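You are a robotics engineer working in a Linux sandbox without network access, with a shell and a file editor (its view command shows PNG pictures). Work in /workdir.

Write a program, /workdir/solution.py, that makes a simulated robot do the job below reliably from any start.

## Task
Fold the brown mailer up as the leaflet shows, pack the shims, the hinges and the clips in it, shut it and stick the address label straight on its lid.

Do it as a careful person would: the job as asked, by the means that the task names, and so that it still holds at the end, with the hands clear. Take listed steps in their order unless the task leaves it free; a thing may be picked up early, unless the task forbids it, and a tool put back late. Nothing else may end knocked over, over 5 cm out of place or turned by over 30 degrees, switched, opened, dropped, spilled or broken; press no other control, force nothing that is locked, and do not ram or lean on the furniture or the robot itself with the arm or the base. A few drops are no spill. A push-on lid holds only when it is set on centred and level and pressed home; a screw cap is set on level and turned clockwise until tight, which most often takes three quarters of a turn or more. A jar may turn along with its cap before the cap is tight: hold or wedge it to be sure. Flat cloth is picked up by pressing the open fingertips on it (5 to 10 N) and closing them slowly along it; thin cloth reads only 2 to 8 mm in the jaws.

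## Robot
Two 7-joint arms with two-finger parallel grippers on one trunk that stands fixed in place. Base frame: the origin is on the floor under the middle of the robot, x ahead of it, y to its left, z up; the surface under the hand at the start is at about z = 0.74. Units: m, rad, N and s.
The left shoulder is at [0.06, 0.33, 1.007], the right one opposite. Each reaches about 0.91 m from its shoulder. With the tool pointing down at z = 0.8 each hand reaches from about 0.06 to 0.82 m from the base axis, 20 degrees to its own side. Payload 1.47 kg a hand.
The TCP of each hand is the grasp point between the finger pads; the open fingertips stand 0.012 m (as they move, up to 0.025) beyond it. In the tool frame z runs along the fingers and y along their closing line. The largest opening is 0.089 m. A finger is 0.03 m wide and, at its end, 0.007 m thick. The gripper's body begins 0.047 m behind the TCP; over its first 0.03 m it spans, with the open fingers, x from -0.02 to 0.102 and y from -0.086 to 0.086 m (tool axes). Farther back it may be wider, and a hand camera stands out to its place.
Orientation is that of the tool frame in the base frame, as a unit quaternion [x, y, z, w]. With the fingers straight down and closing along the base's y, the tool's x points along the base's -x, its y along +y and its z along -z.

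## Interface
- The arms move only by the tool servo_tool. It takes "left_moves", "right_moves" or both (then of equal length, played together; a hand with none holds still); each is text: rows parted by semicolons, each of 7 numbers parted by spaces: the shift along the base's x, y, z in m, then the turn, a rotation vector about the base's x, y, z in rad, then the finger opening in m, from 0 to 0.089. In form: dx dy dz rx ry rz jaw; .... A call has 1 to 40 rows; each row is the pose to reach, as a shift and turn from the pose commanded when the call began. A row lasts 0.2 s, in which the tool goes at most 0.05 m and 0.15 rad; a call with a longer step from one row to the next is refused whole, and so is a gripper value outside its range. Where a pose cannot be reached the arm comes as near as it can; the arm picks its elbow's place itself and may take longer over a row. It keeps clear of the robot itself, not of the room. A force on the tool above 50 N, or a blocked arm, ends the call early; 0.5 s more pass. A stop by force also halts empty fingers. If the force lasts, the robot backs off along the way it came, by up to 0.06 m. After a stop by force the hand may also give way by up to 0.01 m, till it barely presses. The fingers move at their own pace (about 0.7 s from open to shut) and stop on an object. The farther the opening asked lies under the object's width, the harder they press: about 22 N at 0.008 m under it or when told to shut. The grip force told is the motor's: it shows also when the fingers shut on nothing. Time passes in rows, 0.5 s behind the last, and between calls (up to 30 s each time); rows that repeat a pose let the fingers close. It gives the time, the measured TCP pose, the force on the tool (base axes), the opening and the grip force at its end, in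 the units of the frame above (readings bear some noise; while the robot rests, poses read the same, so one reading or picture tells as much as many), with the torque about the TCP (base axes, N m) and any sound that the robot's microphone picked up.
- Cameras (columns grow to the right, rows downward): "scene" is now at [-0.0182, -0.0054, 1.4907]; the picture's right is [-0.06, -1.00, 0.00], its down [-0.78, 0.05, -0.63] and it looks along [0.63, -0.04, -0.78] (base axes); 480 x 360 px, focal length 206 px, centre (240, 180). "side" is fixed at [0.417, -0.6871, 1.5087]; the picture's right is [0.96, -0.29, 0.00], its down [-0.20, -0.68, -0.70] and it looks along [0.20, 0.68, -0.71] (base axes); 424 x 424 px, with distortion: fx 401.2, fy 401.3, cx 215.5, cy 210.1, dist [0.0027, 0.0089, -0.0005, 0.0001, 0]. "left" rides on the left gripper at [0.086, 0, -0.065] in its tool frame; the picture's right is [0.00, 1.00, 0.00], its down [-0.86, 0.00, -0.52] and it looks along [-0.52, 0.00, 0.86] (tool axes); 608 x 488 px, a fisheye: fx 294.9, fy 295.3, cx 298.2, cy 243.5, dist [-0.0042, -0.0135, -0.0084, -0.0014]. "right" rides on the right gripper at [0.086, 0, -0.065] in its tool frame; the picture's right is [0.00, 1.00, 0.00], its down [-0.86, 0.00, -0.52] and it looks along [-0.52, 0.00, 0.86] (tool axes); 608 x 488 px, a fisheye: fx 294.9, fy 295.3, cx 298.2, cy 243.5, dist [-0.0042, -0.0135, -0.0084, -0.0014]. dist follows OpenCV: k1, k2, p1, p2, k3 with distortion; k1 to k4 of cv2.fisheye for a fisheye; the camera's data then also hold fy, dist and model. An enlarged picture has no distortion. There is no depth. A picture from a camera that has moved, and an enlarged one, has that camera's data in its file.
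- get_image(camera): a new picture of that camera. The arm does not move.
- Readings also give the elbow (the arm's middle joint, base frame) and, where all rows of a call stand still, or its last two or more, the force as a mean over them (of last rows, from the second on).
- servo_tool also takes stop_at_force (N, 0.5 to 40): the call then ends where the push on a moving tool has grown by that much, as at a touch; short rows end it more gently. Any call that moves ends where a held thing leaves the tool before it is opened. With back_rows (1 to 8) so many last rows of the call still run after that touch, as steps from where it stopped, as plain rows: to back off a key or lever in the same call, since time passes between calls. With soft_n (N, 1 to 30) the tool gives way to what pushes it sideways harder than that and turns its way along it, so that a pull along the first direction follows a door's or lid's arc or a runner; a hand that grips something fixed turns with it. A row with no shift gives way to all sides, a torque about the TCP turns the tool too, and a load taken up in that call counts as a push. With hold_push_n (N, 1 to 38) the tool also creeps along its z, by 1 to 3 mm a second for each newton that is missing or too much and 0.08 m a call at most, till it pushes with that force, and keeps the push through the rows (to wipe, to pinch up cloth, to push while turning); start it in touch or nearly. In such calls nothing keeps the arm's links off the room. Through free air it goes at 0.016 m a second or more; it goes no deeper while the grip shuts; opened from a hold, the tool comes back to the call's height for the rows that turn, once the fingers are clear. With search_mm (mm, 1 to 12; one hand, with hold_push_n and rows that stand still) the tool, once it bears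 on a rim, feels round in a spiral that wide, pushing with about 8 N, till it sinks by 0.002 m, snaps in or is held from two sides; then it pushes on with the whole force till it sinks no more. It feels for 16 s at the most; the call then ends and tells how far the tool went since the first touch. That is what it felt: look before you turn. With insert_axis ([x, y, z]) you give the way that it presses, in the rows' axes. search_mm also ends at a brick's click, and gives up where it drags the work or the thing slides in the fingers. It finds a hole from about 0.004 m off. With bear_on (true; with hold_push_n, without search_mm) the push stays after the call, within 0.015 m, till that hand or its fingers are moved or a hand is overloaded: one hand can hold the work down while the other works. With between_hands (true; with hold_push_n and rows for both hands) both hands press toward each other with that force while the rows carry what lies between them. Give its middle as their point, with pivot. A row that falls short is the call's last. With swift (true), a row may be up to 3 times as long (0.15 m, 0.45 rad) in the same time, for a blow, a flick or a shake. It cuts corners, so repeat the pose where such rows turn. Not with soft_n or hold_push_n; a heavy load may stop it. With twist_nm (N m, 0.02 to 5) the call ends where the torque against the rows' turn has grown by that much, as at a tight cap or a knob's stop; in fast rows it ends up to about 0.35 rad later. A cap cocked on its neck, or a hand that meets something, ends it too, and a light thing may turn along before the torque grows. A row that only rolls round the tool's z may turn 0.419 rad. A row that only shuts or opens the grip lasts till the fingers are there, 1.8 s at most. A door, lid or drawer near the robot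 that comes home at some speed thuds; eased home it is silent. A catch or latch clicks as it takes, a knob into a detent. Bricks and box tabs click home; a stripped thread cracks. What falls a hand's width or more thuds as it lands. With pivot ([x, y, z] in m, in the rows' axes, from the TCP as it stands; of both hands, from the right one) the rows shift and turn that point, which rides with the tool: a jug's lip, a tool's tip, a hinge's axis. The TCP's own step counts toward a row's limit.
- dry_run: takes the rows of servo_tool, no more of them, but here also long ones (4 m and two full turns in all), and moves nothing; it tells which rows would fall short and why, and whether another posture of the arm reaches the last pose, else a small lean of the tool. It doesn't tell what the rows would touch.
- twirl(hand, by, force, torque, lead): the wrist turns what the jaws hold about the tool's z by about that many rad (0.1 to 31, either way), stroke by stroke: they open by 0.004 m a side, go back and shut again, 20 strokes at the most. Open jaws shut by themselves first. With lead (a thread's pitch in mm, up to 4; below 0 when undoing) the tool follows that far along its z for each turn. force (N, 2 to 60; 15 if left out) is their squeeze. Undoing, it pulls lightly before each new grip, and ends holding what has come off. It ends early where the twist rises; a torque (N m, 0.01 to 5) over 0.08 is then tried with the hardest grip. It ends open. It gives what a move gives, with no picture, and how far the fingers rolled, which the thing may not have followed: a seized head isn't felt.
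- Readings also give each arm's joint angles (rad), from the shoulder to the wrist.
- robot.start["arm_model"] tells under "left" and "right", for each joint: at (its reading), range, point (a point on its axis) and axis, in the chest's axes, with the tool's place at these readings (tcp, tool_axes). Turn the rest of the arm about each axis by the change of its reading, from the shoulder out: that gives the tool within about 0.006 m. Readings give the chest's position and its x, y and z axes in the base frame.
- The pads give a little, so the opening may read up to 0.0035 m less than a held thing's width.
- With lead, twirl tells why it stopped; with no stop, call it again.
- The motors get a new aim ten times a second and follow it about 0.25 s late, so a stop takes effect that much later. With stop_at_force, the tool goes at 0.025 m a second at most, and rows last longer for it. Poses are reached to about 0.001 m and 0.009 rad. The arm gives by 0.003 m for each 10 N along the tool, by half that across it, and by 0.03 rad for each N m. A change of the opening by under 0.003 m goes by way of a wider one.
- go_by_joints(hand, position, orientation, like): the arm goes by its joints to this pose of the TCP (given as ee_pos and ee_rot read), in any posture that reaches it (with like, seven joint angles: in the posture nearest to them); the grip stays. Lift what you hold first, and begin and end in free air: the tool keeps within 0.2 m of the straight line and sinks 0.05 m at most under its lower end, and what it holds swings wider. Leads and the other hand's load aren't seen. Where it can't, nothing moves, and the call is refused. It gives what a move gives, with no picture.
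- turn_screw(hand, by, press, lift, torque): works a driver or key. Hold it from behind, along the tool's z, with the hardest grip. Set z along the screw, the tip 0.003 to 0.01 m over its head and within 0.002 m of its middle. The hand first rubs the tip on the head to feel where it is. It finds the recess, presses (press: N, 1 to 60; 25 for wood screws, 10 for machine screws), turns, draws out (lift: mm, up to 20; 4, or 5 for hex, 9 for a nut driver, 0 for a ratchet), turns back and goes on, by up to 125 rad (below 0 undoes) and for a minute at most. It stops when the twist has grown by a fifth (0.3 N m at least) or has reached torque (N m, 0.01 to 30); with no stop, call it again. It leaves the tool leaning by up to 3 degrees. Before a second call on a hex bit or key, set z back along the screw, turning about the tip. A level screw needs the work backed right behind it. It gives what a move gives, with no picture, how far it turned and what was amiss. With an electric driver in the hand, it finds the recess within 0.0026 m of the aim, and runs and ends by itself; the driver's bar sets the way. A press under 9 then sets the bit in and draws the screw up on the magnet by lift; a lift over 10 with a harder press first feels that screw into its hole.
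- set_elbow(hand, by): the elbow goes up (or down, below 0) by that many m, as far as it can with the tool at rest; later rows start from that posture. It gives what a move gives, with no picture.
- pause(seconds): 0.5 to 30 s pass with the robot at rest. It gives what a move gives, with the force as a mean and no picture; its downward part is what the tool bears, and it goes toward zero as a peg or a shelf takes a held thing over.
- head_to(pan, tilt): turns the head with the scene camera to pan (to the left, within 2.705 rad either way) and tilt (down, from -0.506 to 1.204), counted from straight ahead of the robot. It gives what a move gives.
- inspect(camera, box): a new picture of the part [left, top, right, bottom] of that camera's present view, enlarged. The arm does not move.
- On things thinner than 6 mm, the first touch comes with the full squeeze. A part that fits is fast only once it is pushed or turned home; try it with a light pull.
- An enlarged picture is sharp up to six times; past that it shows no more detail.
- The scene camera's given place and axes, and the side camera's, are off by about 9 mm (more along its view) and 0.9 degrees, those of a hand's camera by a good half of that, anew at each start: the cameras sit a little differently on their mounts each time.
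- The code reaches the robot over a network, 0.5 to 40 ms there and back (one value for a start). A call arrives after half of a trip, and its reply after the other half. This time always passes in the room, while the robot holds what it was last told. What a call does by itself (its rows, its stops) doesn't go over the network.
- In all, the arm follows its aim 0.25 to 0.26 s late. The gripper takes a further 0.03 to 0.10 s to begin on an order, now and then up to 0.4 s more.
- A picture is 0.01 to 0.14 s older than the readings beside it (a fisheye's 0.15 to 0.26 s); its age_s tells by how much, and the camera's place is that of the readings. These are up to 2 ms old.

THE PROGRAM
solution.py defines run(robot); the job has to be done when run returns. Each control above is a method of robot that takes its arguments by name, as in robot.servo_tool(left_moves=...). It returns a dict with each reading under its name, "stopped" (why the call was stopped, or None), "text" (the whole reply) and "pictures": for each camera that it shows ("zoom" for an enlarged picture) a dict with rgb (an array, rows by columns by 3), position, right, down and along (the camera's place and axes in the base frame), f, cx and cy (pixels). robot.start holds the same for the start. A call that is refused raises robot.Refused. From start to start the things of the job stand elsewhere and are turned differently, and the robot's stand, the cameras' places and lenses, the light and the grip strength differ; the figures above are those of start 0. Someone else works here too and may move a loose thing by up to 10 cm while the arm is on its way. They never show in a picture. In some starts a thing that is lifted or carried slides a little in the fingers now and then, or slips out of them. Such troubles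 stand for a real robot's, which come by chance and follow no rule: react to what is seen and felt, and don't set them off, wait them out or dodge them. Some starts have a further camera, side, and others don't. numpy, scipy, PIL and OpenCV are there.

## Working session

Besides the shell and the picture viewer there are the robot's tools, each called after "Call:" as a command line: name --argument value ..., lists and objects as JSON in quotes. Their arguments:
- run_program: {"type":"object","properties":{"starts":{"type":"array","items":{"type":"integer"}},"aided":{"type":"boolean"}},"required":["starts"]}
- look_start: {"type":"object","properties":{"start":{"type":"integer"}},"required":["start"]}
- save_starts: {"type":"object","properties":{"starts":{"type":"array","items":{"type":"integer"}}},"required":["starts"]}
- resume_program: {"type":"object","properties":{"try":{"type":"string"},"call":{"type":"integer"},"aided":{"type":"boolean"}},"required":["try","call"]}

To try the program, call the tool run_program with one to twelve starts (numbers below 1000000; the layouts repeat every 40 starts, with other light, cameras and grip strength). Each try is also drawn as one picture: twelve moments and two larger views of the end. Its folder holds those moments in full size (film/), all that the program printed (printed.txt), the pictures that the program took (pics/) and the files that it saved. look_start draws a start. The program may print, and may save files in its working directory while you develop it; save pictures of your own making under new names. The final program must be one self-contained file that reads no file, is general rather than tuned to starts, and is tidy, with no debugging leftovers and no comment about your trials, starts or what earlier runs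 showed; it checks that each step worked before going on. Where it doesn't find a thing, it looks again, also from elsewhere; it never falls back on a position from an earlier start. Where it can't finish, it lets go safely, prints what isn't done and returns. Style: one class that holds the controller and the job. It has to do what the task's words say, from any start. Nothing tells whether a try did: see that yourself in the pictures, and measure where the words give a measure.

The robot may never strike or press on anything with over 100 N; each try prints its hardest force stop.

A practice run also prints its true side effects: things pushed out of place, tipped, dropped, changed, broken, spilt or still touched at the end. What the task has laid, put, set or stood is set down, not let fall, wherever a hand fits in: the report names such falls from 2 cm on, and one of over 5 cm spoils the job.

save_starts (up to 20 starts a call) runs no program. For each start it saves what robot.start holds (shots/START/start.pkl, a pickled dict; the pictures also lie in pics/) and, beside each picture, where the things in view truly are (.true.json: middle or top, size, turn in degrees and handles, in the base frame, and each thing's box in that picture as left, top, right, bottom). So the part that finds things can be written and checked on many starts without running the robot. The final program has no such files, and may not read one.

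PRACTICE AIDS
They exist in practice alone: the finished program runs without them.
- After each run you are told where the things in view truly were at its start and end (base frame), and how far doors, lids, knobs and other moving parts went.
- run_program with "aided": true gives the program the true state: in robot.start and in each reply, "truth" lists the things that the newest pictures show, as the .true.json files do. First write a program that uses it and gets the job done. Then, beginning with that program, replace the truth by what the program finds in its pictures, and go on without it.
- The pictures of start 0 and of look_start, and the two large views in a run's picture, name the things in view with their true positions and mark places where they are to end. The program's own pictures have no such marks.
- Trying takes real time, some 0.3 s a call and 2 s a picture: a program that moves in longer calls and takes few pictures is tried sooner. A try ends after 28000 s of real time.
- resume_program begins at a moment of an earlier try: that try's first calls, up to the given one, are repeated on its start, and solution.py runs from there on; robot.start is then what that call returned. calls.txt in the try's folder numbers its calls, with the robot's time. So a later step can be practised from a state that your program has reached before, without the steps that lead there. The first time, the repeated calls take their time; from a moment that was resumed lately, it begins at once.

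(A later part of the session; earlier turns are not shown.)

```bash
cd /workdir; for s in 0 12; do echo == $s; sed -n '/## fold_walls/,$p' runs/079_start$s/log.txt | cut -c1-150 | grep -v "^\(ear rest\|stood rest\|##\)"; done
```

```text
== 0
press t164 r 0.4 107.5 2.6 -0 -1 1 F[-1,-2,28] J[0.0,0.8,0.5] b(0,1 y0 t0)
touch t171 l -22.0 -126.3 0.1 -176 0 -0 F[0,-3,0] J[0.5,0.6,-2.5] b(0,1 y0 t0)
lift 5.9 t174 l -22.2 -125.6 11.0 -176 -12 -0 F[0,-6,0] J[0.7,0.4,-2.8] b(0,2 y0 t3) B=3
swung 0.00 t178 l -21.7 -3.6 164.3 -181 -25 14 F[1,-4,3] J[0.6,0.4,-3.0] b(-1,22 y-1 t49) B=49 F=54
press t195 r 209.5 -0.4 5.6 90 -15 0 F[-5,-3,26] J[0.7,0.5,1.2] b(0,1 y0 t0)
   see strips 0.83 [491, -2, -89] err -0.3 0.3 -0.4
ramp t200 l 58.2 249.9 16.2 -90 -50 0 F[4,2,1] J[1.4,1.3,-2.0] b(0,1 y-1 t0) B=16
hard t206 l 39.7 9.2 37.6 -90 -1 2 F[2,3,36] J[0.4,0.7,-1.2] b(0,2 y-1 t0) B=146 RBE=-17 LBE=-17 F=24
   see strips 0.82 [492, -3, -90] err -0.4 -0.1 0.5
ear t222 l 40.0 37.6 9.5 -90 0 23 F[-1,-1,0] J[-0.3,0.2,-0.7] b(-0,-1 y0 t0) LBE=163 B=65 RBE=-7
   see strips 0.81 [492, -3, -89] err -1.2 0.0 -0.3
hard t235 l -66.2 -3.1 36.4 -180 -1 2 F[5,-9,31] J[-0.2,0.8,-2.2] b(0,3 y-1 t0) RFE=-14 F=146 RBE=-7 B=60 LBE=86
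hard t236 l -66.0 -1.8 34.7 -180 -1 2 F[3,-6,32] J[-0.2,0.7,-2.2] b(0,3 y-1 t0) RFE=-22 F=148 RBE=-7 B=60 LBE=86
hard t237 l -66.1 -0.3 32.0 -180 -1 3 F[2,-1,32] J[-0.2,0.7,-2.2] b(0,3 y-1 t0) RFE=-29 F=151 RBE=-7 B=60 LBE=86
hard t238 l -66.3 0.5 30.8 -180 -2 3 F[0,-1,30] J[-0.2,0.7,-2.2] b(0,3 y-1 t0) RFE=-35 F=152 RBE=-7 B=60 LBE=86
   see strips 0.83 [494, -3, -90] err -0.6 -0.4 0.0
ear t249 l 44.8 -30.7 10.3 -180 -18 -5 F[1,0,0] J[-0.3,0.5,-2.5] b(-0,3 y-0 t0) LFE=171 F=79 LBE=86 B=60 RFE=-16 RBE=-7
   see strips 0.82 [495, -3, -90] err -0.3 -0.6 -0.2
   ! [] stopped in row 4 (right hand): the held thing left the tool; the comma 
   see strips 1.00 [495, -3, -90] err -0.6 -0.7 -0.1
press t267 l 210.5 -0.9 5.7 -90 -15 1 F[0,-3,27] J[-0.3,0.4,-1.2] b(-1,1 y0 t0) LBE=86 RFE=-16
ear t280 r 41.0 38.3 9.7 -90 -0 23 F[0,-1,-1] J[-0.2,0.1,-0.7] b(-1,1 y0 t1) RBE=160 B=60 F=79 RFE=-16
   see strips 0.81 [495, -3, -90] err -0.4 -0.9 -0.2
stood t289 r 132.7 59.1 133.4 -90 -66 -0 F[1,1,0] J[1.3,1.3,-2.4] b(-1,0 y0 t0) Rliwi=4 LBE=86 RBE=82
ear t299 r 43.1 -30.8 9.7 -180 -18 -5 F[-1,2,1] J[-0.3,0.5,-2.5] b(-1,2 y0 t0) RFE=172 F=79 RBE=82 B=77 LBE=86
   see strips 0.80 [497, -3, -90] err 0.2 -0.6 -0.1
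   ! [] stopped in row 4 (left hand): the held thing left the tool; the comman 
   see strips 1.00 [497, -3, -90] err -1.1 -0.5 0.2
pinch 3.2 t316 l 95.5 -0.2 20.5 -180 0 6 F[0,-1,0] J[-0.9,0.7,-2.0] b(0,1 y-0 t0) F=78 B=76
square t320 l 97.0 -1.7 7.4 -180 -0 7 F[4,-2,21] J[-0.9,0.7,-2.0] b(-2,0 y-0 t0) F=92
   see strips 0.96 [496, -2, -90] err -1.1 -0.3 0.1
touch t332 r 249.8 -29.7 0.1 -86 -0 0 F[6,-2,4] J[-0.5,0.6,-1.0] b(-0,1 y-0 t0) F=92 B=92
lift 6.6 t334 r 248.4 -30.1 10.8 -86 0 -9 F[7,-1,1] J[-0.5,0.8,-1.0] b(-0,1 y-0 t0) Rin=4 Rto=4 F=92 B=92
eased t336 l 98.4 -0.8 9.8 -180 0 6 F[3,0,-1] J[-0.9,0.7,-2.0] b(-4,1 y-0 t1) Rin=4 Rto=4
up t338 r 207.3 -29.1 84.4 -91 0 -0 F[1,0,1] J[-0.3,0.8,-1.1] b(-2,1 y-0 t1) Rin=14 Rto=31
half t340 r 102.7 9.3 131.1 -150 -12 5 F[1,0,0] J[0.1,0.6,-2.4] b(-1,0 y-1 t2) Rin=8 Rto=29 Rou=74
square t343 l 94.2 0.8 5.4 -180 -0 7 F[2,-1,20] J[-0.9,0.7,-2.0] b(-0,3 y-0 t0) Rin=7 Rliwi=-4 Rto=26 F=92 Rou=76
turned t344 r 60.2 0.2 115.9 -180 -18 7 F[2,2,2] J[-0.1,0.5,-2.7] b(-0,3 y-0 t0) Rin=15 Rto=41 Rliwi=-5 Rou=84
over t345 r 53.7 -0.9 83.5 -180 -18 7 F[0,-1,2] J[-0.2,0.4,-2.6] b(-0,3 y-0 t0) Rto=69 Rin=20 Rou=85
   ! [] stopped in row 5 (right hand): the force on the tool passed its limit  
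['guarded:1208', 'work:1124', 'f:1232', 'fold_sides:1087', 'roll_in:810', 'go:1182', 'go:224', 'play:261'] RuntimeError('a move was cut short: stopped
FAIL t347 l 95.8 1.5 5.1 -180 0 7 F[2,0,2] J[-0.9,0.7,-2.0] b(-1,5 y1 t0) Rou=80 Rin=22 Rto=79
FAIL t347 r 61.4 3.2 32.6 -180 -6 7 F[3,-2,5] J[-0.6,0.5,-2.2] b(-1,5 y1 t0) Rou=80 Rin=22 Rto=79
== 12
press t206 r 1.2 108.3 2.7 0 -0 1 F[3,0,30] J[0.0,0.8,0.6] b(0,0 y-0 t0)
touch t213 l -19.6 -127.6 0.1 -176 0 0 F[1,-7,5] J[0.4,0.5,-2.5] b(0,0 y-0 t0)
lift 6.8 t216 l -20.1 -127.1 9.4 -176 -12 -1 F[1,-7,2] J[0.7,0.4,-2.9] b(0,0 y-0 t3)
swung 0.00 t220 l -19.5 -6.1 162.4 -181 -25 14 F[0,-3,3] J[0.6,0.4,-3.0] b(-1,19 y-0 t48) B=48 F=57
press t235 r 209.1 -0.4 5.7 90 -14 0 F[-6,-3,27] J[0.7,0.5,1.2] b(2,-0 y-0 t0)
   see strips 0.80 [488, 5, -90] err 0.1 0.2 -0.1
ramp t241 l 58.0 251.8 14.9 -90 -50 -0 F[5,3,1] J[1.3,1.3,-2.0] b(1,1 y0 t1) Lliwi=-3 B=15
hard t247 l 39.6 12.2 36.3 -90 -1 1 F[3,3,35] J[0.3,0.7,-1.2] b(1,2 y-1 t0) B=145 RBE=-14 LBE=-14 F=25
   see strips 0.81 [489, 4, -90] err 0.0 0.4 -0.3
ear t264 l 41.7 37.4 8.8 -90 -0 23 F[0,-1,-2] J[-0.2,0.1,-0.7] b(0,-0 y0 t0) LBE=158 B=59 RBE=-6 F=25
   see strips 0.79 [489, 4, -90] err 0.4 0.5 -0.5
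hard t278 l -67.8 -6.1 34.9 -180 -1 1 F[6,-10,32] J[-0.3,0.8,-2.2] b(0,2 y-1 t0) RFE=-14 F=146 RBE=-6 B=58 LBE=83
hard t278 l -67.8 -5.0 33.3 -180 -1 2 F[5,-9,32] J[-0.3,0.7,-2.2] b(0,2 y-1 t0) RFE=-22 F=148 RBE=-6 B=58 LBE=83
hard t279 l -68.0 -3.9 31.3 -180 -1 2 F[3,-5,30] J[-0.3,0.7,-2.2] b(0,2 y-1 t0) RFE=-29 F=150 RBE=-6 B=58 LBE=83
   see strips 0.79 [491, 4, -91] err 0.0 0.3 0.3
ear t291 l 40.2 -29.1 10.6 -180 -18 -5 F[-1,1,0] J[-0.3,0.5,-2.5] b(0,1 y-0 t0) LFE=168 F=77 LBE=83 B=58 RFE=-12 RBE=-6
   see strips 0.80 [492, 4, -91] err 0.5 0.0 -0.1
   ! [] stopped in row 4 (right hand): the held thing left the tool; the comma 
   see strips 1.00 [492, 4, -91] err 0.2 -0.5 -0.2
press t310 l 211.0 0.2 5.9 -90 -15 1 F[3,-1,27] J[-0.3,0.4,-1.3] b(-1,-0 y0 t0) LBE=83
ear t324 r 42.7 36.8 11.7 -90 -0 23 F[0,-2,0] J[-0.2,0.1,-0.7] b(-1,-0 y0 t1) RBE=157 B=56 F=77 RFE=-12
   see strips 0.83 [492, 4, -91] err 0.2 -1.2 -0.3
stood t333 r 132.2 55.9 135.6 -90 -66 0 F[1,1,0] J[1.3,1.4,-2.5] b(-1,-0 y0 t0) Rliwi=7 LBE=83 RBE=83
ear t343 r 46.2 -32.7 12.0 -180 -18 -5 F[0,1,1] J[-0.3,0.5,-2.5] b(-0,2 y0 t0) RFE=172 F=76 RBE=83 B=76 LBE=83
   see strips 0.82 [494, 3, -91] err 0.0 -0.5 0.1
   ! [] stopped in row 4 (left hand): the held thing left the tool; the comman 
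   see strips 1.00 [494, 3, -91] err -0.3 0.0 0.2
pinch 3.1 t359 l 97.0 -0.7 18.9 -180 -0 6 F[1,1,0] J[-0.8,0.7,-2.1] b(-1,0 y-0 t0) F=76 B=75
square t364 l 96.5 -0.7 4.4 -180 -0 7 F[1,2,21] J[-0.9,0.6,-2.0] b(-1,0 y-0 t0)
   see strips 0.96 [494, 4, -91] err 0.4 -0.3 -0.4
touch t376 r 249.9 -28.3 0.4 -86 -0 -0 F[5,0,2] J[-0.5,0.6,-0.9] b(-0,-0 y0 t0)
lift 4.3 t378 r 249.1 -28.6 10.8 -86 0 -9 F[4,-1,0] J[-0.5,0.8,-1.0] b(-0,-0 y0 t0)
eased t380 l 99.4 -1.3 10.7 -180 0 6 F[3,-1,0] J[-0.9,0.7,-2.1] b(-4,0 y0 t1)
up t382 r 208.1 -30.0 84.9 -91 0 -0 F[3,1,1] J[-0.3,0.8,-1.1] b(-3,1 y-1 t1) Rin=15 Rto=27
half t384 r 101.2 8.7 127.9 -150 -12 5 F[0,0,1] J[0.2,0.6,-2.4] b(-3,-0 y-1 t1) Rin=11 Rto=43 Rou=66
square t389 l 94.8 0.4 4.5 -180 -1 6 F[-8,4,23] J[-0.9,0.6,-2.0] b(-0,3 y0 t0) Rin=9 Rto=38 Rou=70
turned t390 r 61.7 -0.7 115.6 -180 -18 7 F[1,0,1] J[-0.1,0.4,-2.7] b(-1,2 y0 t0) Rin=8 Rto=36
over t391 r 55.3 1.2 84.7 -180 -18 7 F[2,1,1] J[-0.2,0.4,-2.6] b(-1,3 y0 t0) Rto=66 Rin=15
low w37.0 t393 r 63.8 0.7 11.8 -180 -5 7 F[-1,0,1] J[-0.7,0.5,-2.1] b(-1,3 y0 t0) Rin=61 Rto=97
squeezed w9.3 t395 r 93.8 1.2 11.7 -180 0 7 F[-1,-1,2] J[-0.8,0.6,-2.0] b(-1,3 y0 t0) Rin=110 Rto=70
palm w9.7 c0 t397 r 93.8 1.7 8.4 -180 -0 7 F[-3,0,11] J[-0.9,0.6,-2.0] b(-1,3 y0 t0) Rin=101 Rto=79
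   ! ['heard: click, click']  
palm w9.7 c2 t398 r 93.6 1.3 7.6 -180 -0 7 F[-4,1,22] J[-0.9,0.6,-2.0] b(-1,3 y0 t0) Rin=100 Rto=80
palm w9.7 c2 t400 r 93.6 1.2 6.9 -180 -0 7 F[-2,1,27] J[-0.9,0.7,-2.0] b(-1,3 y0 t0) Rin=95 Rto=86
palm w9.7 c2 t401 r 93.6 0.9 6.5 -180 -0 7 F[-1,2,32] J[-0.9,0.7,-2.0] b(-1,3 y0 t0)
rolled t401 r 93.7 0.9 6.6 -180 -0 7 F[-1,-2,12] J[-0.9,0.7,-2.0] b(-1,3 y0 t0)
   see strips 0.50 [498, 5, -91] err 0.7 0.2 -0.5
touch t414 l 249.4 -29.1 0.3 -86 0 -0 F[4,0,2] J[-0.6,0.6,-1.0] b(0,0 y1 t0)
lift 4.0 t416 l 247.6 -30.1 11.1 -85 0 -9 F[4,0,0] J[-0.5,0.9,-1.0] b(2,0 y1 t0)
up t419 l 206.9 -28.4 84.0 -91 0 0 F[3,1,0] J[-0.4,0.8,-1.1] b(2,0 y-0 t0) Lin=15 Lto=24
half t422 l 102.8 10.1 128.0 -150 -12 5 F[1,1,0] J[-0.3,0.7,-2.1] b(2,0 y1 t0) Lin=7 Lto=18 Lou=80
turned t423 l 61.3 1.4 115.6 -180 -18 7 F[1,1,1] J[-0.5,0.6,-2.4] b(2,0 y1 t0) Lin=14 Lto=29
over t424 l 57.0 -0.0 83.5 -180 -18 7 F[1,1,2] J[-0.6,0.5,-2.4] b(2,0 y1 t0) Lto=68 Lin=13
low w36.8 t425 l 64.0 -1.2 11.2 -180 -5 7 F[0,-2,2] J[-0.8,0.6,-2.1] b(2,0 y1 t0) Lin=60 Lto=98
squeezed w9.3 t427 l 94.8 -1.8 13.4 -180 0 7 F[-1,0,-1] J[-0.8,0.6,-2.1] b(0,0 y1 t0) Lin=110 Lto=70
   ! ['heard: click, click']  
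palm w9.5 c2 t429 l 94.7 -0.5 8.8 -180 -0 7 F[-4,1,8] J[-0.8,0.6,-2.1] b(0,1 y-0 t0) Lin=100 Lto=80
palm w9.5 c2 t430 l 95.0 -0.7 8.1 -180 -0 7 F[-3,1,18] J[-0.9,0.6,-2.0] b(0,1 y-0 t0) Lin=99 Lto=81
palm w9.5 c2 t432 l 94.7 -1.2 6.5 -180 -0 7 F[0,-2,28] J[-0.9,0.6,-2.0] b(0,1 y-0 t0)
palm w9.5 c2 t432 l 94.6 -1.4 6.3 -180 -0 7 F[-1,-2,30] J[-0.9,0.6,-2.0] b(0,1 y-0 t0)
palm w9.5 c2 t433 l 94.6 -1.5 6.0 -180 -0 7 F[-2,0,36] J[-0.9,0.7,-2.0] b(0,1 y-0 t0)
rolled t434 l 94.7 -1.7 6.1 -180 -0 6 F[1,0,14] J[-0.9,0.7,-2.0] b(0,1 y1 t0) Lto=93
behind t442 r 131.5 85.8 140.4 -90 -72 -0 F[1,0,0] J[0.3,0.7,-1.9] b(0,1 y1 t0) Lto=93
ploughed t445 r 50.8 19.7 137.6 -90 -72 -0 F[2,0,0] J[0.4,0.5,-1.9] b(0,1 y1 t1) Rliwi=136 Lto=93
squeezed w9.4 t446 r 50.4 44.9 139.7 -90 -72 -0 F[-2,1,-2] J[0.4,0.5,-1.9] b(1,0 y-0 t1) Rliwi=172 Lto=93
wing t449  b(0,1 y1 t0) Lto=93 Rliwi=89
   see tray 1.00 [500, 5, -91] err 1.7 0.0 -0.5
holding w9.4 t459 r 93.9 -23.0 58.4 -180 0 25 F[0,1,1] J[-0.8,0.2,-1.8] b(-1,-2 y0 t0) Rliwi=89
behind t463 l 128.0 83.9 140.7 -90 -72 -0 F[0,0,0] J[0.4,0.9,-1.9] b(-1,-2 y0 t0) Rliwi=89
ploughed t466 l 53.2 22.4 140.0 -90 -72 -1 F[2,-1,1] J[0.4,0.6,-2.0] b(-2,-1 y-1 t1) Lliwi=142 Rliwi=89
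squeezed w8.4 t467 l 52.5 48.3 139.9 -90 -72 -1 F[1,-1,1] J[0.4,0.6,-2.0] b(-2,-2 y-1 t0) Lliwi=172 Rliwi=89
wing t470  b(-2,-2 y0 t0) Rliwi=89 Lliwi=89
tuck w3.1 t475 l 26.8 55.0 215.2 -90 -0 -0 F[0,0,0] J[-0.5,1.4,-0.7] b(-1,-2 y0 t0) Rliwi=89 Lliwi=89
bent t478 l 27.7 146.4 113.7 -90 0 36 F[0,2,3] J[-1.5,0.8,-0.1] b(-2,-4 y0 t0) tuF=119 li=-77 Lliwi=89 Rliwi=89
eased t479 l 27.1 128.0 176.3 -90 -0 20 F[2,2,2] J[-1.0,1.1,-0.5] b(-1,-3 y0 t0) tuF=69 li=-43 Lliwi=89 Rliwi=89
tuck rest t481  b(-2,-2 y0 t0) tuF=59 Rliwi=89 B=85 Lliwi=89
   see tray 1.00 [500, 7, -91] err 1.9 -0.6 -0.6
DONE fold t488  b(-1,-2 y1 t0) Lliwi=89 Rto=87 Rliwi=89
   see shims 1.00 [523, 392, 180] err -0.3 -0.5 -0.3
picked shims w54.0 t496 l 1.0 -0.9 6.7 -90 -0 -0 F[0,0,-2] J[-0.8,0.8,0.4] b(-21,-385 y-91 t0) Rto=87 Rliwi=89
   ! [] stopped in row 15 (left hand): the held thing left the tool; the comma 
over box w40.1 t503 l 0.6 2.0 107.2 -90 -0 0 F[1,-1,0] J[-0.8,1.2,-0.5] b(-1,-2 y1 t0) li=-39 B=85 Rto=87 Lliwi=89 Rliwi=89 tuF=59
set t505 l 0.6 1.2 19.1 -90 -0 0 F[0,0,-1] J[-0.9,1.0,-0.4] b(-1,-2 y1 t0) B=85 Rto=87
packed 0.00 t508 l 0.1 1.0 120.8 -90 -0 0 F[0,0,0] J[-0.8,1.2,-0.5] b(-1,-2 y1 t0) li=-38 Rto=87 Rliwi=89 Lliwi=89 B=85 tuF=59
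   see shims 1.00 [483, 275, 110] err 1.6 0.2 -0.2
   see shims 1.00 [483, 275, 110] err -0.1 -0.2 -0.1
picked shims w54.0 t527 l -1.2 1.2 7.7 -90 -0 -0 F[-1,0,-1] J[0.4,0.5,-1.4] b(258,-75 y-21 t0) Lliwi=89 B=85 li=-38
over box w54.0 t531 l -0.4 2.2 105.0 -90 0 0 F[0,0,-1] J[0.3,0.9,-1.2] b(-1,-2 y1 t0) li=-38 B=85 Rto=87 Rliwi=89 Lliwi=89
set t533 l 0.6 4.1 25.4 -90 0 0 F[1,0,-2] J[0.4,0.8,-1.2] b(-1,-2 y1 t0) B=85 Rto=87
packed 1.00 t536 l -2.3 5.3 124.2 -90 0 0 F[0,0,0] J[0.3,1.0,-1.1] b(-1,-2 y1 t0) li=-38 Rliwi=89 Lliwi=89 Rto=87 B=85 tuF=59
   see hinges 1.00 [692, 306, -45] err -0.0 -0.8 -0.3
picked hinges w49.9 t546 l 1.1 0.5 8.1 -90 0 -0 F[1,0,-2] J[0.6,1.0,-1.1] b(77,-346 y-46 t0) Lliwi=89 li=-38 B=85 tuF=59
   ! [] stopped in row 9 (left hand): the held thing left the tool; the comman 
over box w35.4 t552 l 0.5 2.1 108.0 -90 -0 -0 F[0,1,0] J[0.3,1.0,-1.2] b(-1,-2 y1 t0) li=-38 B=85 Rto=87 Lliwi=89 Rliwi=89 tuF=59
set t554 l -1.3 1.6 23.2 -90 -0 -0 F[0,0,0] J[0.4,0.8,-1.2] b(-1,-2 y1 t0) B=85 Rto=87
packed 0.68 t556 l -0.8 4.2 121.1 -90 -0 -0 F[0,0,0] J[0.3,1.0,-1.2] b(-1,-2 y1 t0) li=-38 Rliwi=89 Lliwi=89 Rto=87 B=85 tuF=59
   see clips 0.93 [386, 386, 0] err -1.1 -0.9 -0.4
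picked clips w52.1 t566 l -0.4 1.0 7.9 -90 0 0 F[0,-1,0] J[-0.1,0.4,-0.1] b(117,-377 y-91 t0) Lliwi=89 B=85 li=-38
over box w52.1 t573 l -5.2 -2.8 109.4 -90 -0 -0 F[-1,0,-1] J[0.3,1.0,-1.1] b(-1,-2 y1 t0) li=-38 Rto=87 B=85 Rliwi=89 Lliwi=89
set t575 l -0.3 1.1 43.7 -90 -0 -0 F[0,0,-1] J[0.4,0.8,-1.2] b(-1,-2 y1 t0) B=85 Rto=87
packed 0.89 t578 l -1.5 3.9 120.7 -90 -0 -0 F[0,0,0] J[0.3,1.0,-1.2] b(-1,-2 y1 t0) li=-38 Rliwi=89 Rto=87 Lliwi=89 B=85 tuF=59
DONE pack t581  b(-1,-2 y1 t0) Lliwi=89 li=-38 B=85 tuF=59
   see tray 1.00 [500, 7, -91] err 1.9 -0.6 -0.6
behind t589 r 30.7 148.9 121.1 -0 -15 -0 F[0,0,-1] J[0.3,1.0,0.3] b(-1,-2 y1 t0) tuF=59 li=-38 Rliwi=89
15 t592 r 31.2 36.4 149.9 0 -15 -0 F[1,0,0] J[0.3,0.9,0.3] b(0,-3 y-0 t0) li=22 tuF=59 Rliwi=88 Rto=87
wings in t594 r 29.5 28.5 120.8 -0 -15 -0 F[0,1,2] J[0.3,0.8,0.3] b(0,-3 y-0 t0) li=29 Rliwi=88 tuF=59 Rto=87
bent t599 l 10.8 -38.0 98.0 -90 -15 55 F[0,0,1] J[-2.3,0.6,1.3] b(-3,-23 y-7 t0) li=15 Rliwi=88 tuF=59 Lliwi=88 Rto=87
tuck in t600 l 11.4 -45.2 88.9 -90 -15 55 F[0,1,0] J[-2.3,0.6,1.4] b(-5,-34 y-10 t0) li=10 Rliwi=88 tuF=59 Lliwi=88 Rto=87
off t601 r 30.3 13.6 96.0 0 -15 -0 F[1,0,-1] J[0.3,0.7,0.3] b(-5,-35 y-10 t0) li=8 Rliwi=88 tuF=59 Rto=87 Lliwi=88
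down t603 r 29.4 -22.2 84.1 0 -15 -0 F[1,3,4] J[0.4,0.6,0.3] b(-15,-64 y-20 t0) li=9 Rliwi=88 Rto=87 tuF=59 Lliwi=88
pressed t604 r 30.0 -23.1 66.8 -0 -15 -0 F[0,1,0] J[0.4,0.6,0.3] b(-16,-67 y-21 t0) li=16 Rliwi=88 tuF=59 Rto=87 Lliwi=88
shut t606  b(-16,-67 y-21 t0) li=6 tuF=59 Rliwi=88 Lliwi=88 Rto=87
   see box 0.41 [435, 24, -113] err 74.3 2.3 -0.3
   see box 0.43 [435, 24, -113] err 74.1 2.3 -0.4
   see box 0.44 [435, 24, -113] err 74.1 2.3 -0.3
['guarded:1208', 'work:1127', 'f:1232', 'close:1113', 'track:579', 'tries:126'] RuntimeError('I cannot see the mailer')
FAIL t614 l 351.5 -132.0 222.8 -90 -0 0 F[-1,0,1] J[-0.5,1.3,-1.2] b(-16,-67 y-21 t0) Rliwi=88 Lliwi=88 Rto=87 tuF=59
FAIL t614 r 349.4 -0.0 219.6 -90 -0 -0 F[0,0,0] J[-0.0,1.1,-1.5] b(-16,-67 y-21 t0) Rliwi=88 Lliwi=88 Rto=87 tuF=59
```

```bash
cd /workdir; for s in 31 37; do echo == $s; tail -22 runs/079_start$s/log.txt | cut -c1-330 | awk '!seen[substr($0,1,60)]++'; done
```

```text
== 31
   see blank 0.69 [505, 83, -81] err -0.5 -0.6 -0.4
notch t176 l 153.7 72.8 0.1 -0 -0 -0 F[-1,-1,2] J[0.4,0.6,0.1] b(0,1 y0 t0)
slid t177 r 154.3 -72.1 0.6 0 -0 -0 F[0,0,0] J[-0.1,0.6,0.4] b(1,-0 y-0 t0)
   see blank 0.82 [510, 89, -80] err -0.6 -0.7 0.2
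   see shims 1.00 [730, 409, 0] err 1.4 0.6 0.4
   see hinges 1.00 [722, 495, 0] err 0.7 0.8 0.3
   see clips 1.00 [522, 472, 0] err 0.4 1.1 1.3
## fold_walls call 135
press t204 r 0.8 108.2 2.9 0 -0 1 F[1,3,26] J[-0.0,1.1,0.5] b(-1,1 y-0 t0)
touch t210 l -20.8 -126.7 0.0 -176 0 -0 F[1,-4,1] J[0.4,0.5,-2.5] b(-1,1 y-0 t0)
lift 6.0 t213 l -21.3 -126.3 10.8 -176 -12 -1 F[1,-6,0] J[0.7,0.4,-2.8] b(-1,1 y-0 t3) B=3
   ! ['left hand out of reach, approached as far as the arm can: ro']  w 13 (row 13: the arm would meet the other arm; short by 0.005 m and 0.017 rad)
['guarded:1208', 'work:1123', 'f:1232', 'fold_walls:1060', 'crease_first:702', 'follow:656', 'go:1182', 'go:224', 'play:228', 'tries:126'] RuntimeError('the arm does not get where it should')
FAIL t222 l -21.6 -9.1 162.4 -181 -25 13 F[0,-3,2] J[0.4,0.3,-2.8] b(-0,21 y-0 t49) B=49 F=51
FAIL t222 r 1.0 108.4 3.1 0 -0 1 F[1,4,27] J[-0.0,1.1,0.5] b(-0,21 y-0 t49) B=49 F=51
== 37
   see blank 0.92 [639, -150, 111] err 1.3 -0.3 -0.5
   see shims 1.00 [573, 382, 180] err 3.3 2.0 -0.2
   see hinges 1.00 [746, 387, 123] err 3.7 1.7 0.3
   see clips 1.00 [701, 296, -45] err 3.5 1.0 -0.3
   see blank 0.84 [639, -150, 111] err 1.4 -0.5 -0.5
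notch t120 l -152.8 -71.1 0.1 180 0 -0 F[-2,-1,2] J[0.3,1.0,0.7] b(-0,1 y-1 t0)
slid t127 r -153.1 70.2 2.9 -180 0 0 F[1,2,4] J[0.0,1.0,-1.3] b(-49,20 y-6 t0)
   see blank 0.92 [582, -52, 178] err 1.6 -0.3 0.0
   see shims 1.00 [573, 382, 180] err 3.3 2.1 -0.2
   see clips 1.00 [701, 296, -45] err 3.4 1.0 -0.3
   ! ['right hand out of reach, approached as far as the arm can: r']  ow 14 (row 14: the arm is stretched; short by 0.009 m and 0.017 rad)
['guarded:1208', 'work:1122', 'arrange:403', 'slide:351', 'go:1182', 'go:224', 'play:228', 'tries:126'] RuntimeError('the arm does not get where it should')
FAIL t152 l -160.4 -77.9 170.7 0 -0 0 F[1,0,0] J[0.0,1.0,-0.9] b(2,-0 y-0 t0)
FAIL t152 r -154.5 82.0 169.6 -180 -0 -0 F[0,0,0] J[0.2,1.6,-1.3] b(2,-0 y-0 t0)
```

```bash
cd /workdir && ls && wc -l ctl.py see.py move.py fold.py rest.py dev.py && cat ctl.py
```

```text
build.sh
card.py
coll.py
ctl.py
data
dev.py
e1.py
e2.py
e3.py
e4.py
e5.py
ed.py
fold.py
ik.py
last.sh
lay.py
lg.sh
lib.py
lib_old.py
mont.py
move.py
pics
res.py
rest.py
runs
see.py
shots
solution.py
start0
steps.py
tmp
vis.py
  285 ctl.py
  213 see.py
  121 move.py
  212 fold.py
  297 rest.py
  106 dev.py
 1234 total
import itertools
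import re

import cv2
import numpy as np
from scipy.optimize import least_squares
from scipy.spatial.transform import Rotation as Rot

L, R = -1, 1
NAME = {L: 'left', R: 'right'}
TABLE = 740.0
SHOULDER = {L: np.array([60, 330]), R: np.array([60, -330])}
REACH = 715
KEYS = ('u', 'v', 'z', 'a', 'lu', 'lv', 'w', 'ox', 'oy')
D = dict

# Outline of the flat blank, anticlockwise: u runs along the box, v toward its lid, from the middle of its floor.
HALF = [(0, -117), (7.5, -120), (10.5, -127.3), (94.8, -127.3), (94.8, -125.3), (121, -123.8), (146, -109.5), (146, -56.8), (170.2, -56.8),
        (177, -52.6), (247.1, -50), (247.1, -39), (249.4, -37), (249.4, -21), (247.1, -19), (247.1, 19), (249.4, 21), (249.4, 37),
        (247.1, 39), (247.1, 50), (177, 52.6), (170.2, 56.8), (146, 56.8), (146, 109.5), (121, 123.8), (94.8, 125.3), (96, 131.5),
        (106.5, 135), (117, 141), (135, 157), (149.7, 176), (149.7, 206.5), (87, 229), (82.3, 235.2), (82.3, 279), (79.7, 290),
        (71.7, 298.3), (60.5, 301)]
BLANK = np.array(HALF + [(-u, v) for u, v in HALF[::-1]])
OUTLINE = D(blank=BLANK, strips=BLANK[abs(BLANK[:, 1]) < 57])
# The room that the hands need round the blank while they fold it.
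ZONE = np.array([(-280, -150), (280, -150), (325, -60), (325, 60), (280, 150), (170, 235), (95, 315), (-95, 315), (-215, 290),
                 (-215, 215), (-280, 150), (-325, 60), (-325, -60)])
NOTCH = np.array([154, 72.3])
PACKETS = ('shims', 'hinges', 'clips')
# Length, width, and the heights of foot and top over the table.
SIZE = D(blank=(0, 0, 0, 3), strips=(0, 0, 0, 3), tray=(199.6, 114, 0, 75), box=(199.6, 114, 0, 75), label=(90, 70, 75, 75.5),
         clips=(95, 52, 0, 16), hinges=(100, 50, 0, 16), shims=(110, 54, 0, 16))
# The parts of the half-folded mailer's outline that stand out against the table.
PART = D(strips=lambda u, v: abs(u) > 150, tray=lambda u, v: v < 30)
# log(red / green) and log(blue / green), counted from the grey of the table.
HUE = D(card=(0.19, -0.29), clips=(-0.25, 0.27), hinges=(0.45, -0.1), shims=(-0.25, -0.22))
CELL = 4
GRID = np.stack(np.meshgrid(np.arange(160, 1160, CELL), np.arange(-1000, 1000, CELL), indexing='ij'), -1).astype(float)


def sind(a):
    return np.sin(np.radians(a))


def cosd(a):
    return np.cos(np.radians(a))


def turned(x=0, y=0, z=0):
    """Rotation matrix of a rotation vector in degrees."""
    return Rot.from_rotvec(np.radians([x, y, z])).as_matrix()


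def between(a, b):
    """Rotation vector (rad) that takes orientation a to b."""
    return Rot.from_matrix(b @ a.T).as_rotvec()


def wrap(a, low=-180, span=360):
    return (a - low) % span + low


def steps(a, b, size):
    return np.linspace(a, b, int(np.ceil(abs(b - a) / size)) + 1)


def tip_length(w):
    """How far the fingertips stand beyond the TCP at opening w."""
    return np.sqrt(55 ** 2 - (w / 2 - 9) ** 2) - 30


def oblong(length, width):
    return np.array([(-1, -1), (1, -1), (1, 1), (-1, 1)]) * (length / 2, width / 2)


def outline(thing):
    return OUTLINE.get(thing, oblong(*SIZE[thing][:2]))


def placed(points, place):
    """Points (u, v) of something that lies at (x, y, yaw), in the base frame."""
    return np.asarray(points) @ turned(z=place[2])[:2, :2].T + place[:2]


def standing(place):
    """Origin and axes of something that stands on the table at (x, y, yaw)."""
    return np.array([place[0], place[1], TABLE]), turned(z=place[2])


def drawn(polygons, shape=GRID.shape[:2], corner=GRID[0, 0]):
    """The cells of the table's map that these polygons cover."""
    cells = np.zeros(shape, np.uint8)
    for polygon in polygons:
        cv2.fillPoly(cells, [np.int32(np.round((polygon - corner)[:, ::-1] / CELL * 16))], 1, shift=4)
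    return cells


def grown(cells, by):
    return cv2.dilate(np.uint8(cells), cv2.getStructuringElement(cv2.MORPH_ELLIPSE, (2 * round(by / CELL) + 1,) * 2))


def clearance(cells):
    """Distance of every cell of the map from the nearest of these cells."""
    return CELL * cv2.distanceTransform(np.uint8(cells == 0), cv2.DIST_L2, 5)


def lookup(cells, points):
    index = np.clip(np.round((points - GRID[0, 0]) / CELL).astype(int), 0, np.array(cells.shape) - 1)
    return cells[index[..., 0], index[..., 1]]


def largest(cells):
    """The convex hull of the largest patch on the map."""
    rims = cv2.findContours(cv2.morphologyEx(np.uint8(cells), cv2.MORPH_OPEN, np.ones((3, 3))), cv2.RETR_EXTERNAL, cv2.CHAIN_APPROX_SIMPLE)[0]
    return cv2.convexHull(max(rims, key=cv2.contourArea))[:, 0, ::-1] * CELL + GRID[0, 0]


def apart(a, b):
    """How far two places differ, in mm; a degree counts as 2 mm."""
    return np.hypot(np.linalg.norm(a[:2] - b[:2]), 2 * wrap(a[2] - b[2], -90, 180))


def tries(trouble, count=3):
    """Loop a few times; a loop that is not left by then ends the job."""
    yield from range(count)
    raise RuntimeError(trouble)


def sampled(image, pixels, outside=np.nan):
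    pixels = np.float32(pixels - 0.5)
    return cv2.remap(image, pixels[..., 0], pixels[..., 1], cv2.INTER_LINEAR, borderValue=(outside,) * 3)


class Job:
    def __init__(self, robot):
        self.robot = robot
        self.last = robot.start
        self.cmd = {h: self.pose(h) for h in NAME}
        self.jaw = {h: float(np.clip(self.width(h), 0, 89)) for h in NAME}
        self.offset = {h: (0, 0) for h in NAME}
        self.pressing = {}
        self.clicks = 0
        self.load = None
        self.todo = ['fold', 'pack', 'shut', 'label']
        self.mount = {camera: np.zeros(6) for camera in ('scene', *NAME.values())}
        self.grey = {}
        self.at = {}
        self.frame((0, 0, -90))

    # ------------------------------------------------------------ controller

    def pose(self, h):
        return (1000 * np.array(self.last[NAME[h] + '_ee_pos']),
                Rot.from_quat(self.last[NAME[h] + '_ee_rot']).as_matrix())

    def width(self, h):
        return 1000 * self.last[NAME[h] + '_gripper_width']

    def force(self, h):
        """Force on the tool in the hand's own u, v, z."""
        f = self.last.get(NAME[h] + '_mean force', self.last[NAME[h] + '_ft_force'])
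        return self.axes.T @ np.array(f) * [h, 1, 1]

    def frame(self, place):
        """Count waypoints from this (x, y, yaw) on the table."""
        self.place = np.array(place, float)
        self.origin, self.axes = standing(place)

    def point(self, u, v, z):
        return self.origin + self.axes @ [u, v, z]

    def tool(self, h, p):
        u, v, z, a, lu, lv, w, ox, oy = p
        rot = self.axes @ turned(lv, -h * lu) @ turned(z=-90 - h * a) @ np.diag([-1., 1, -1])
        return self.point(h * u, v, z) - rot @ [ox, h * oy, tip_length(w)], rot

    def waypoint(self, h, pose, w, offset):
        """The inverse of tool."""
        rot = self.axes.T @ pose[1]
        axis = np.cross([0, 0, -1], rot[:, 2])
        size = np.linalg.norm(axis)
        lean = np.degrees(axis / max(size, 1e-9) * np.arctan2(size, -rot[2, 2]))
        x = turned(*-lean) @ rot[:, 0]
        a = wrap(np.degrees(np.arctan2(h * x[0], x[1])), -205 + h * wrap(self.place[2] + 90))
        q = self.axes.T @ (pose[0] - self.origin) + rot @ [offset[0], h * offset[1], tip_length(w)]
        return np.array([h * q[0], q[1], q[2], a, -h * lean[1], lean[0], w, *offset])

    def tip(self, h):
        return self.waypoint(h, self.pose(h), self.width(h), self.offset[h])

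    def legs(self, h, ways):
        now, out = self.waypoint(h, self.cmd[h], self.jaw[h], self.offset[h]), []
        for way in ways:
            a = now.copy()
            a[7:] = way.get('ox', now[7]), way.get('oy', now[8])
            a[:3] = self.waypoint(h, self.tool(h, now), now[6], a[7:])[:3]
            now = np.array([way.get(k, a[i]) + way.get('d' + k, 0) for i, k in enumerate(KEYS)], float)
            out.append((a, now))
        self.offset[h] = tuple(now[7:])
        return out

    def go(self, moves, speed=45, turn=8, rest=0, **options):
        """Run each hand through its waypoints, at so many mm and degrees a row at most."""
        moves = {h: [m] if isinstance(m, dict) else list(m) for h, m in moves.items()}
        count = max(map(len, moves.values()))
        legs = {h: self.legs(h, m + [{}] * (count - len(m))) for h, m in moves.items()}
        rows, jaw = {h: [] for h in legs}, dict(self.jaw)
        for k in range(count):
            n = 1
            for h in legs:
                a, b = legs[h][k]
                poses = [self.tool(h, a + (b - a) * t) for t in np.linspace(0, 1, 9)]
                for p, q in zip(poses, poses[1:]):
                    n = max(n, 8 * np.linalg.norm(q[0] - p[0]) / speed,
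                            8 * np.degrees(np.linalg.norm(between(p[1], q[1]))) / turn)
            n = int(np.ceil(n - 1e-3))
            for h in legs:
                a, b = legs[h][k]
                for i in range(1, n + 1):
                    p = a + (b - a) * i / n
                    if i == n or min(abs(p[6] - jaw[h]), abs(p[6] - b[6])) >= 3.2:
                        jaw[h] = p[6]
                    rows[h].append((*self.tool(h, p), jaw[h]))
        return self.play({h: r + r[-1:] * rest for h, r in rows.items()}, **options)

    def play(self, rows, **options):
        """Send absolute rows (position, orientation, opening) to the servo; False if a touch that was asked for ends them."""
        for _ in tries('the arm does not get where it should', 8):
            gap = int(max(max(np.linalg.norm(r[0][0] - self.cmd[h][0]) / 48,
                              np.linalg.norm(between(self.cmd[h][1], r[0][1])) / 0.146) for h, r in rows.items()))
            for h, r in rows.items():
                p, rot = self.cmd[h]
                turn = np.degrees(between(rot, r[0][1]))
                r[:0] = [(p + (r[0][0] - p) * t, turned(*turn * t) @ rot, r[0][2])
                         for t in np.arange(1, gap + 1) / (gap + 1)]
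            n = 0
            while n < 40 and all(n < len(r) and np.linalg.norm(between(self.cmd[h][1], r[n][1])) < 2.9
                                 for h, r in rows.items()):
                n += 1
            text = {NAME[h] + '_moves': '; '.join(
                ' '.join('%.5f' % x for x in [*(p - self.cmd[h][0]) / 1000, *between(self.cmd[h][1], rot), w / 1000])
                for p, rot, w in r[:n]) for h, r in rows.items()}
            self.last = self.robot.servo_tool(**text, **options)
            why = self.last['stopped'] or ''
            short = ''.join(line for line in self.last['text'].split('\n') if 'out of reach' in line)
            if why or short:
                row = re.search(r'row (\d+)', why or short)
                n = min(n, int(row.group(1))) if row else n
            self.heard(why, short)
            self.clicks += sum(line.count('click') for line in self.last['text'].split('\n') if line.startswith('heard'))
            for h, r in rows.items():
                free = np.linalg.norm(self.force(h)) < 1.8 and n == len(r)
                self.cmd[h] = self.pose(h) if why or short or free else r[n - 1][:2]
                self.jaw[h] = r[n - 1][2]
            holder = [h for h in self.pressing if h not in rows and NAME[h] + ' hand' in why]
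            if holder:
                self.press_again(holder[0])
            elif why and 'stop_at_force' in options:
                return False
            elif why and 'held thing' not in why:
                raise RuntimeError('a move was cut short: ' + why)
            rows = {h: r[n - bool(why or short):] for h, r in rows.items()}
            if not any(rows.values()):
                return True

    def swing(self, h, position, rot, like):
        """Go to a pose by the joints, in the posture nearest to the one given."""
        self.last = self.robot.go_by_joints(hand=NAME[h], position=(np.array(position) / 1000).tolist(),
                                            orientation=Rot.from_matrix(rot).as_quat().tolist(), like=like)
        self.cmd[h] = self.pose(h)

    def aside(self, hands=(L, R), x=300):
        """Raise the hands and take them out of the scene camera's view."""
        for h in hands:
            if np.linalg.norm(self.pose(h)[0] - (x, -540 * h, 1050)) > 20:
                self.rise(h, 230)
                self.swing(h, (x, -540 * h, 1050), np.diag([1., -1, -1]), [-0.6 * h, 0, 0, 1.6, 0, 1.6, -0.6 * h])

    def rise(self, h, z):
        """Lift the hand to at least that height; a far-stretched one comes nearer as it rises."""
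        at = self.tip(h)
        if at[2] < z:
            inward = SHOULDER[h] - self.pose(h)[0][:2]
            back = inward @ self.axes[:2, :2] * max(0, 1 - 670 / np.linalg.norm(inward)) * (z > 120)
            self.go({h: [D(z=max(at[2], min(z, 120))), D(z=z, du=h * back[0], dv=back[1])]})
```

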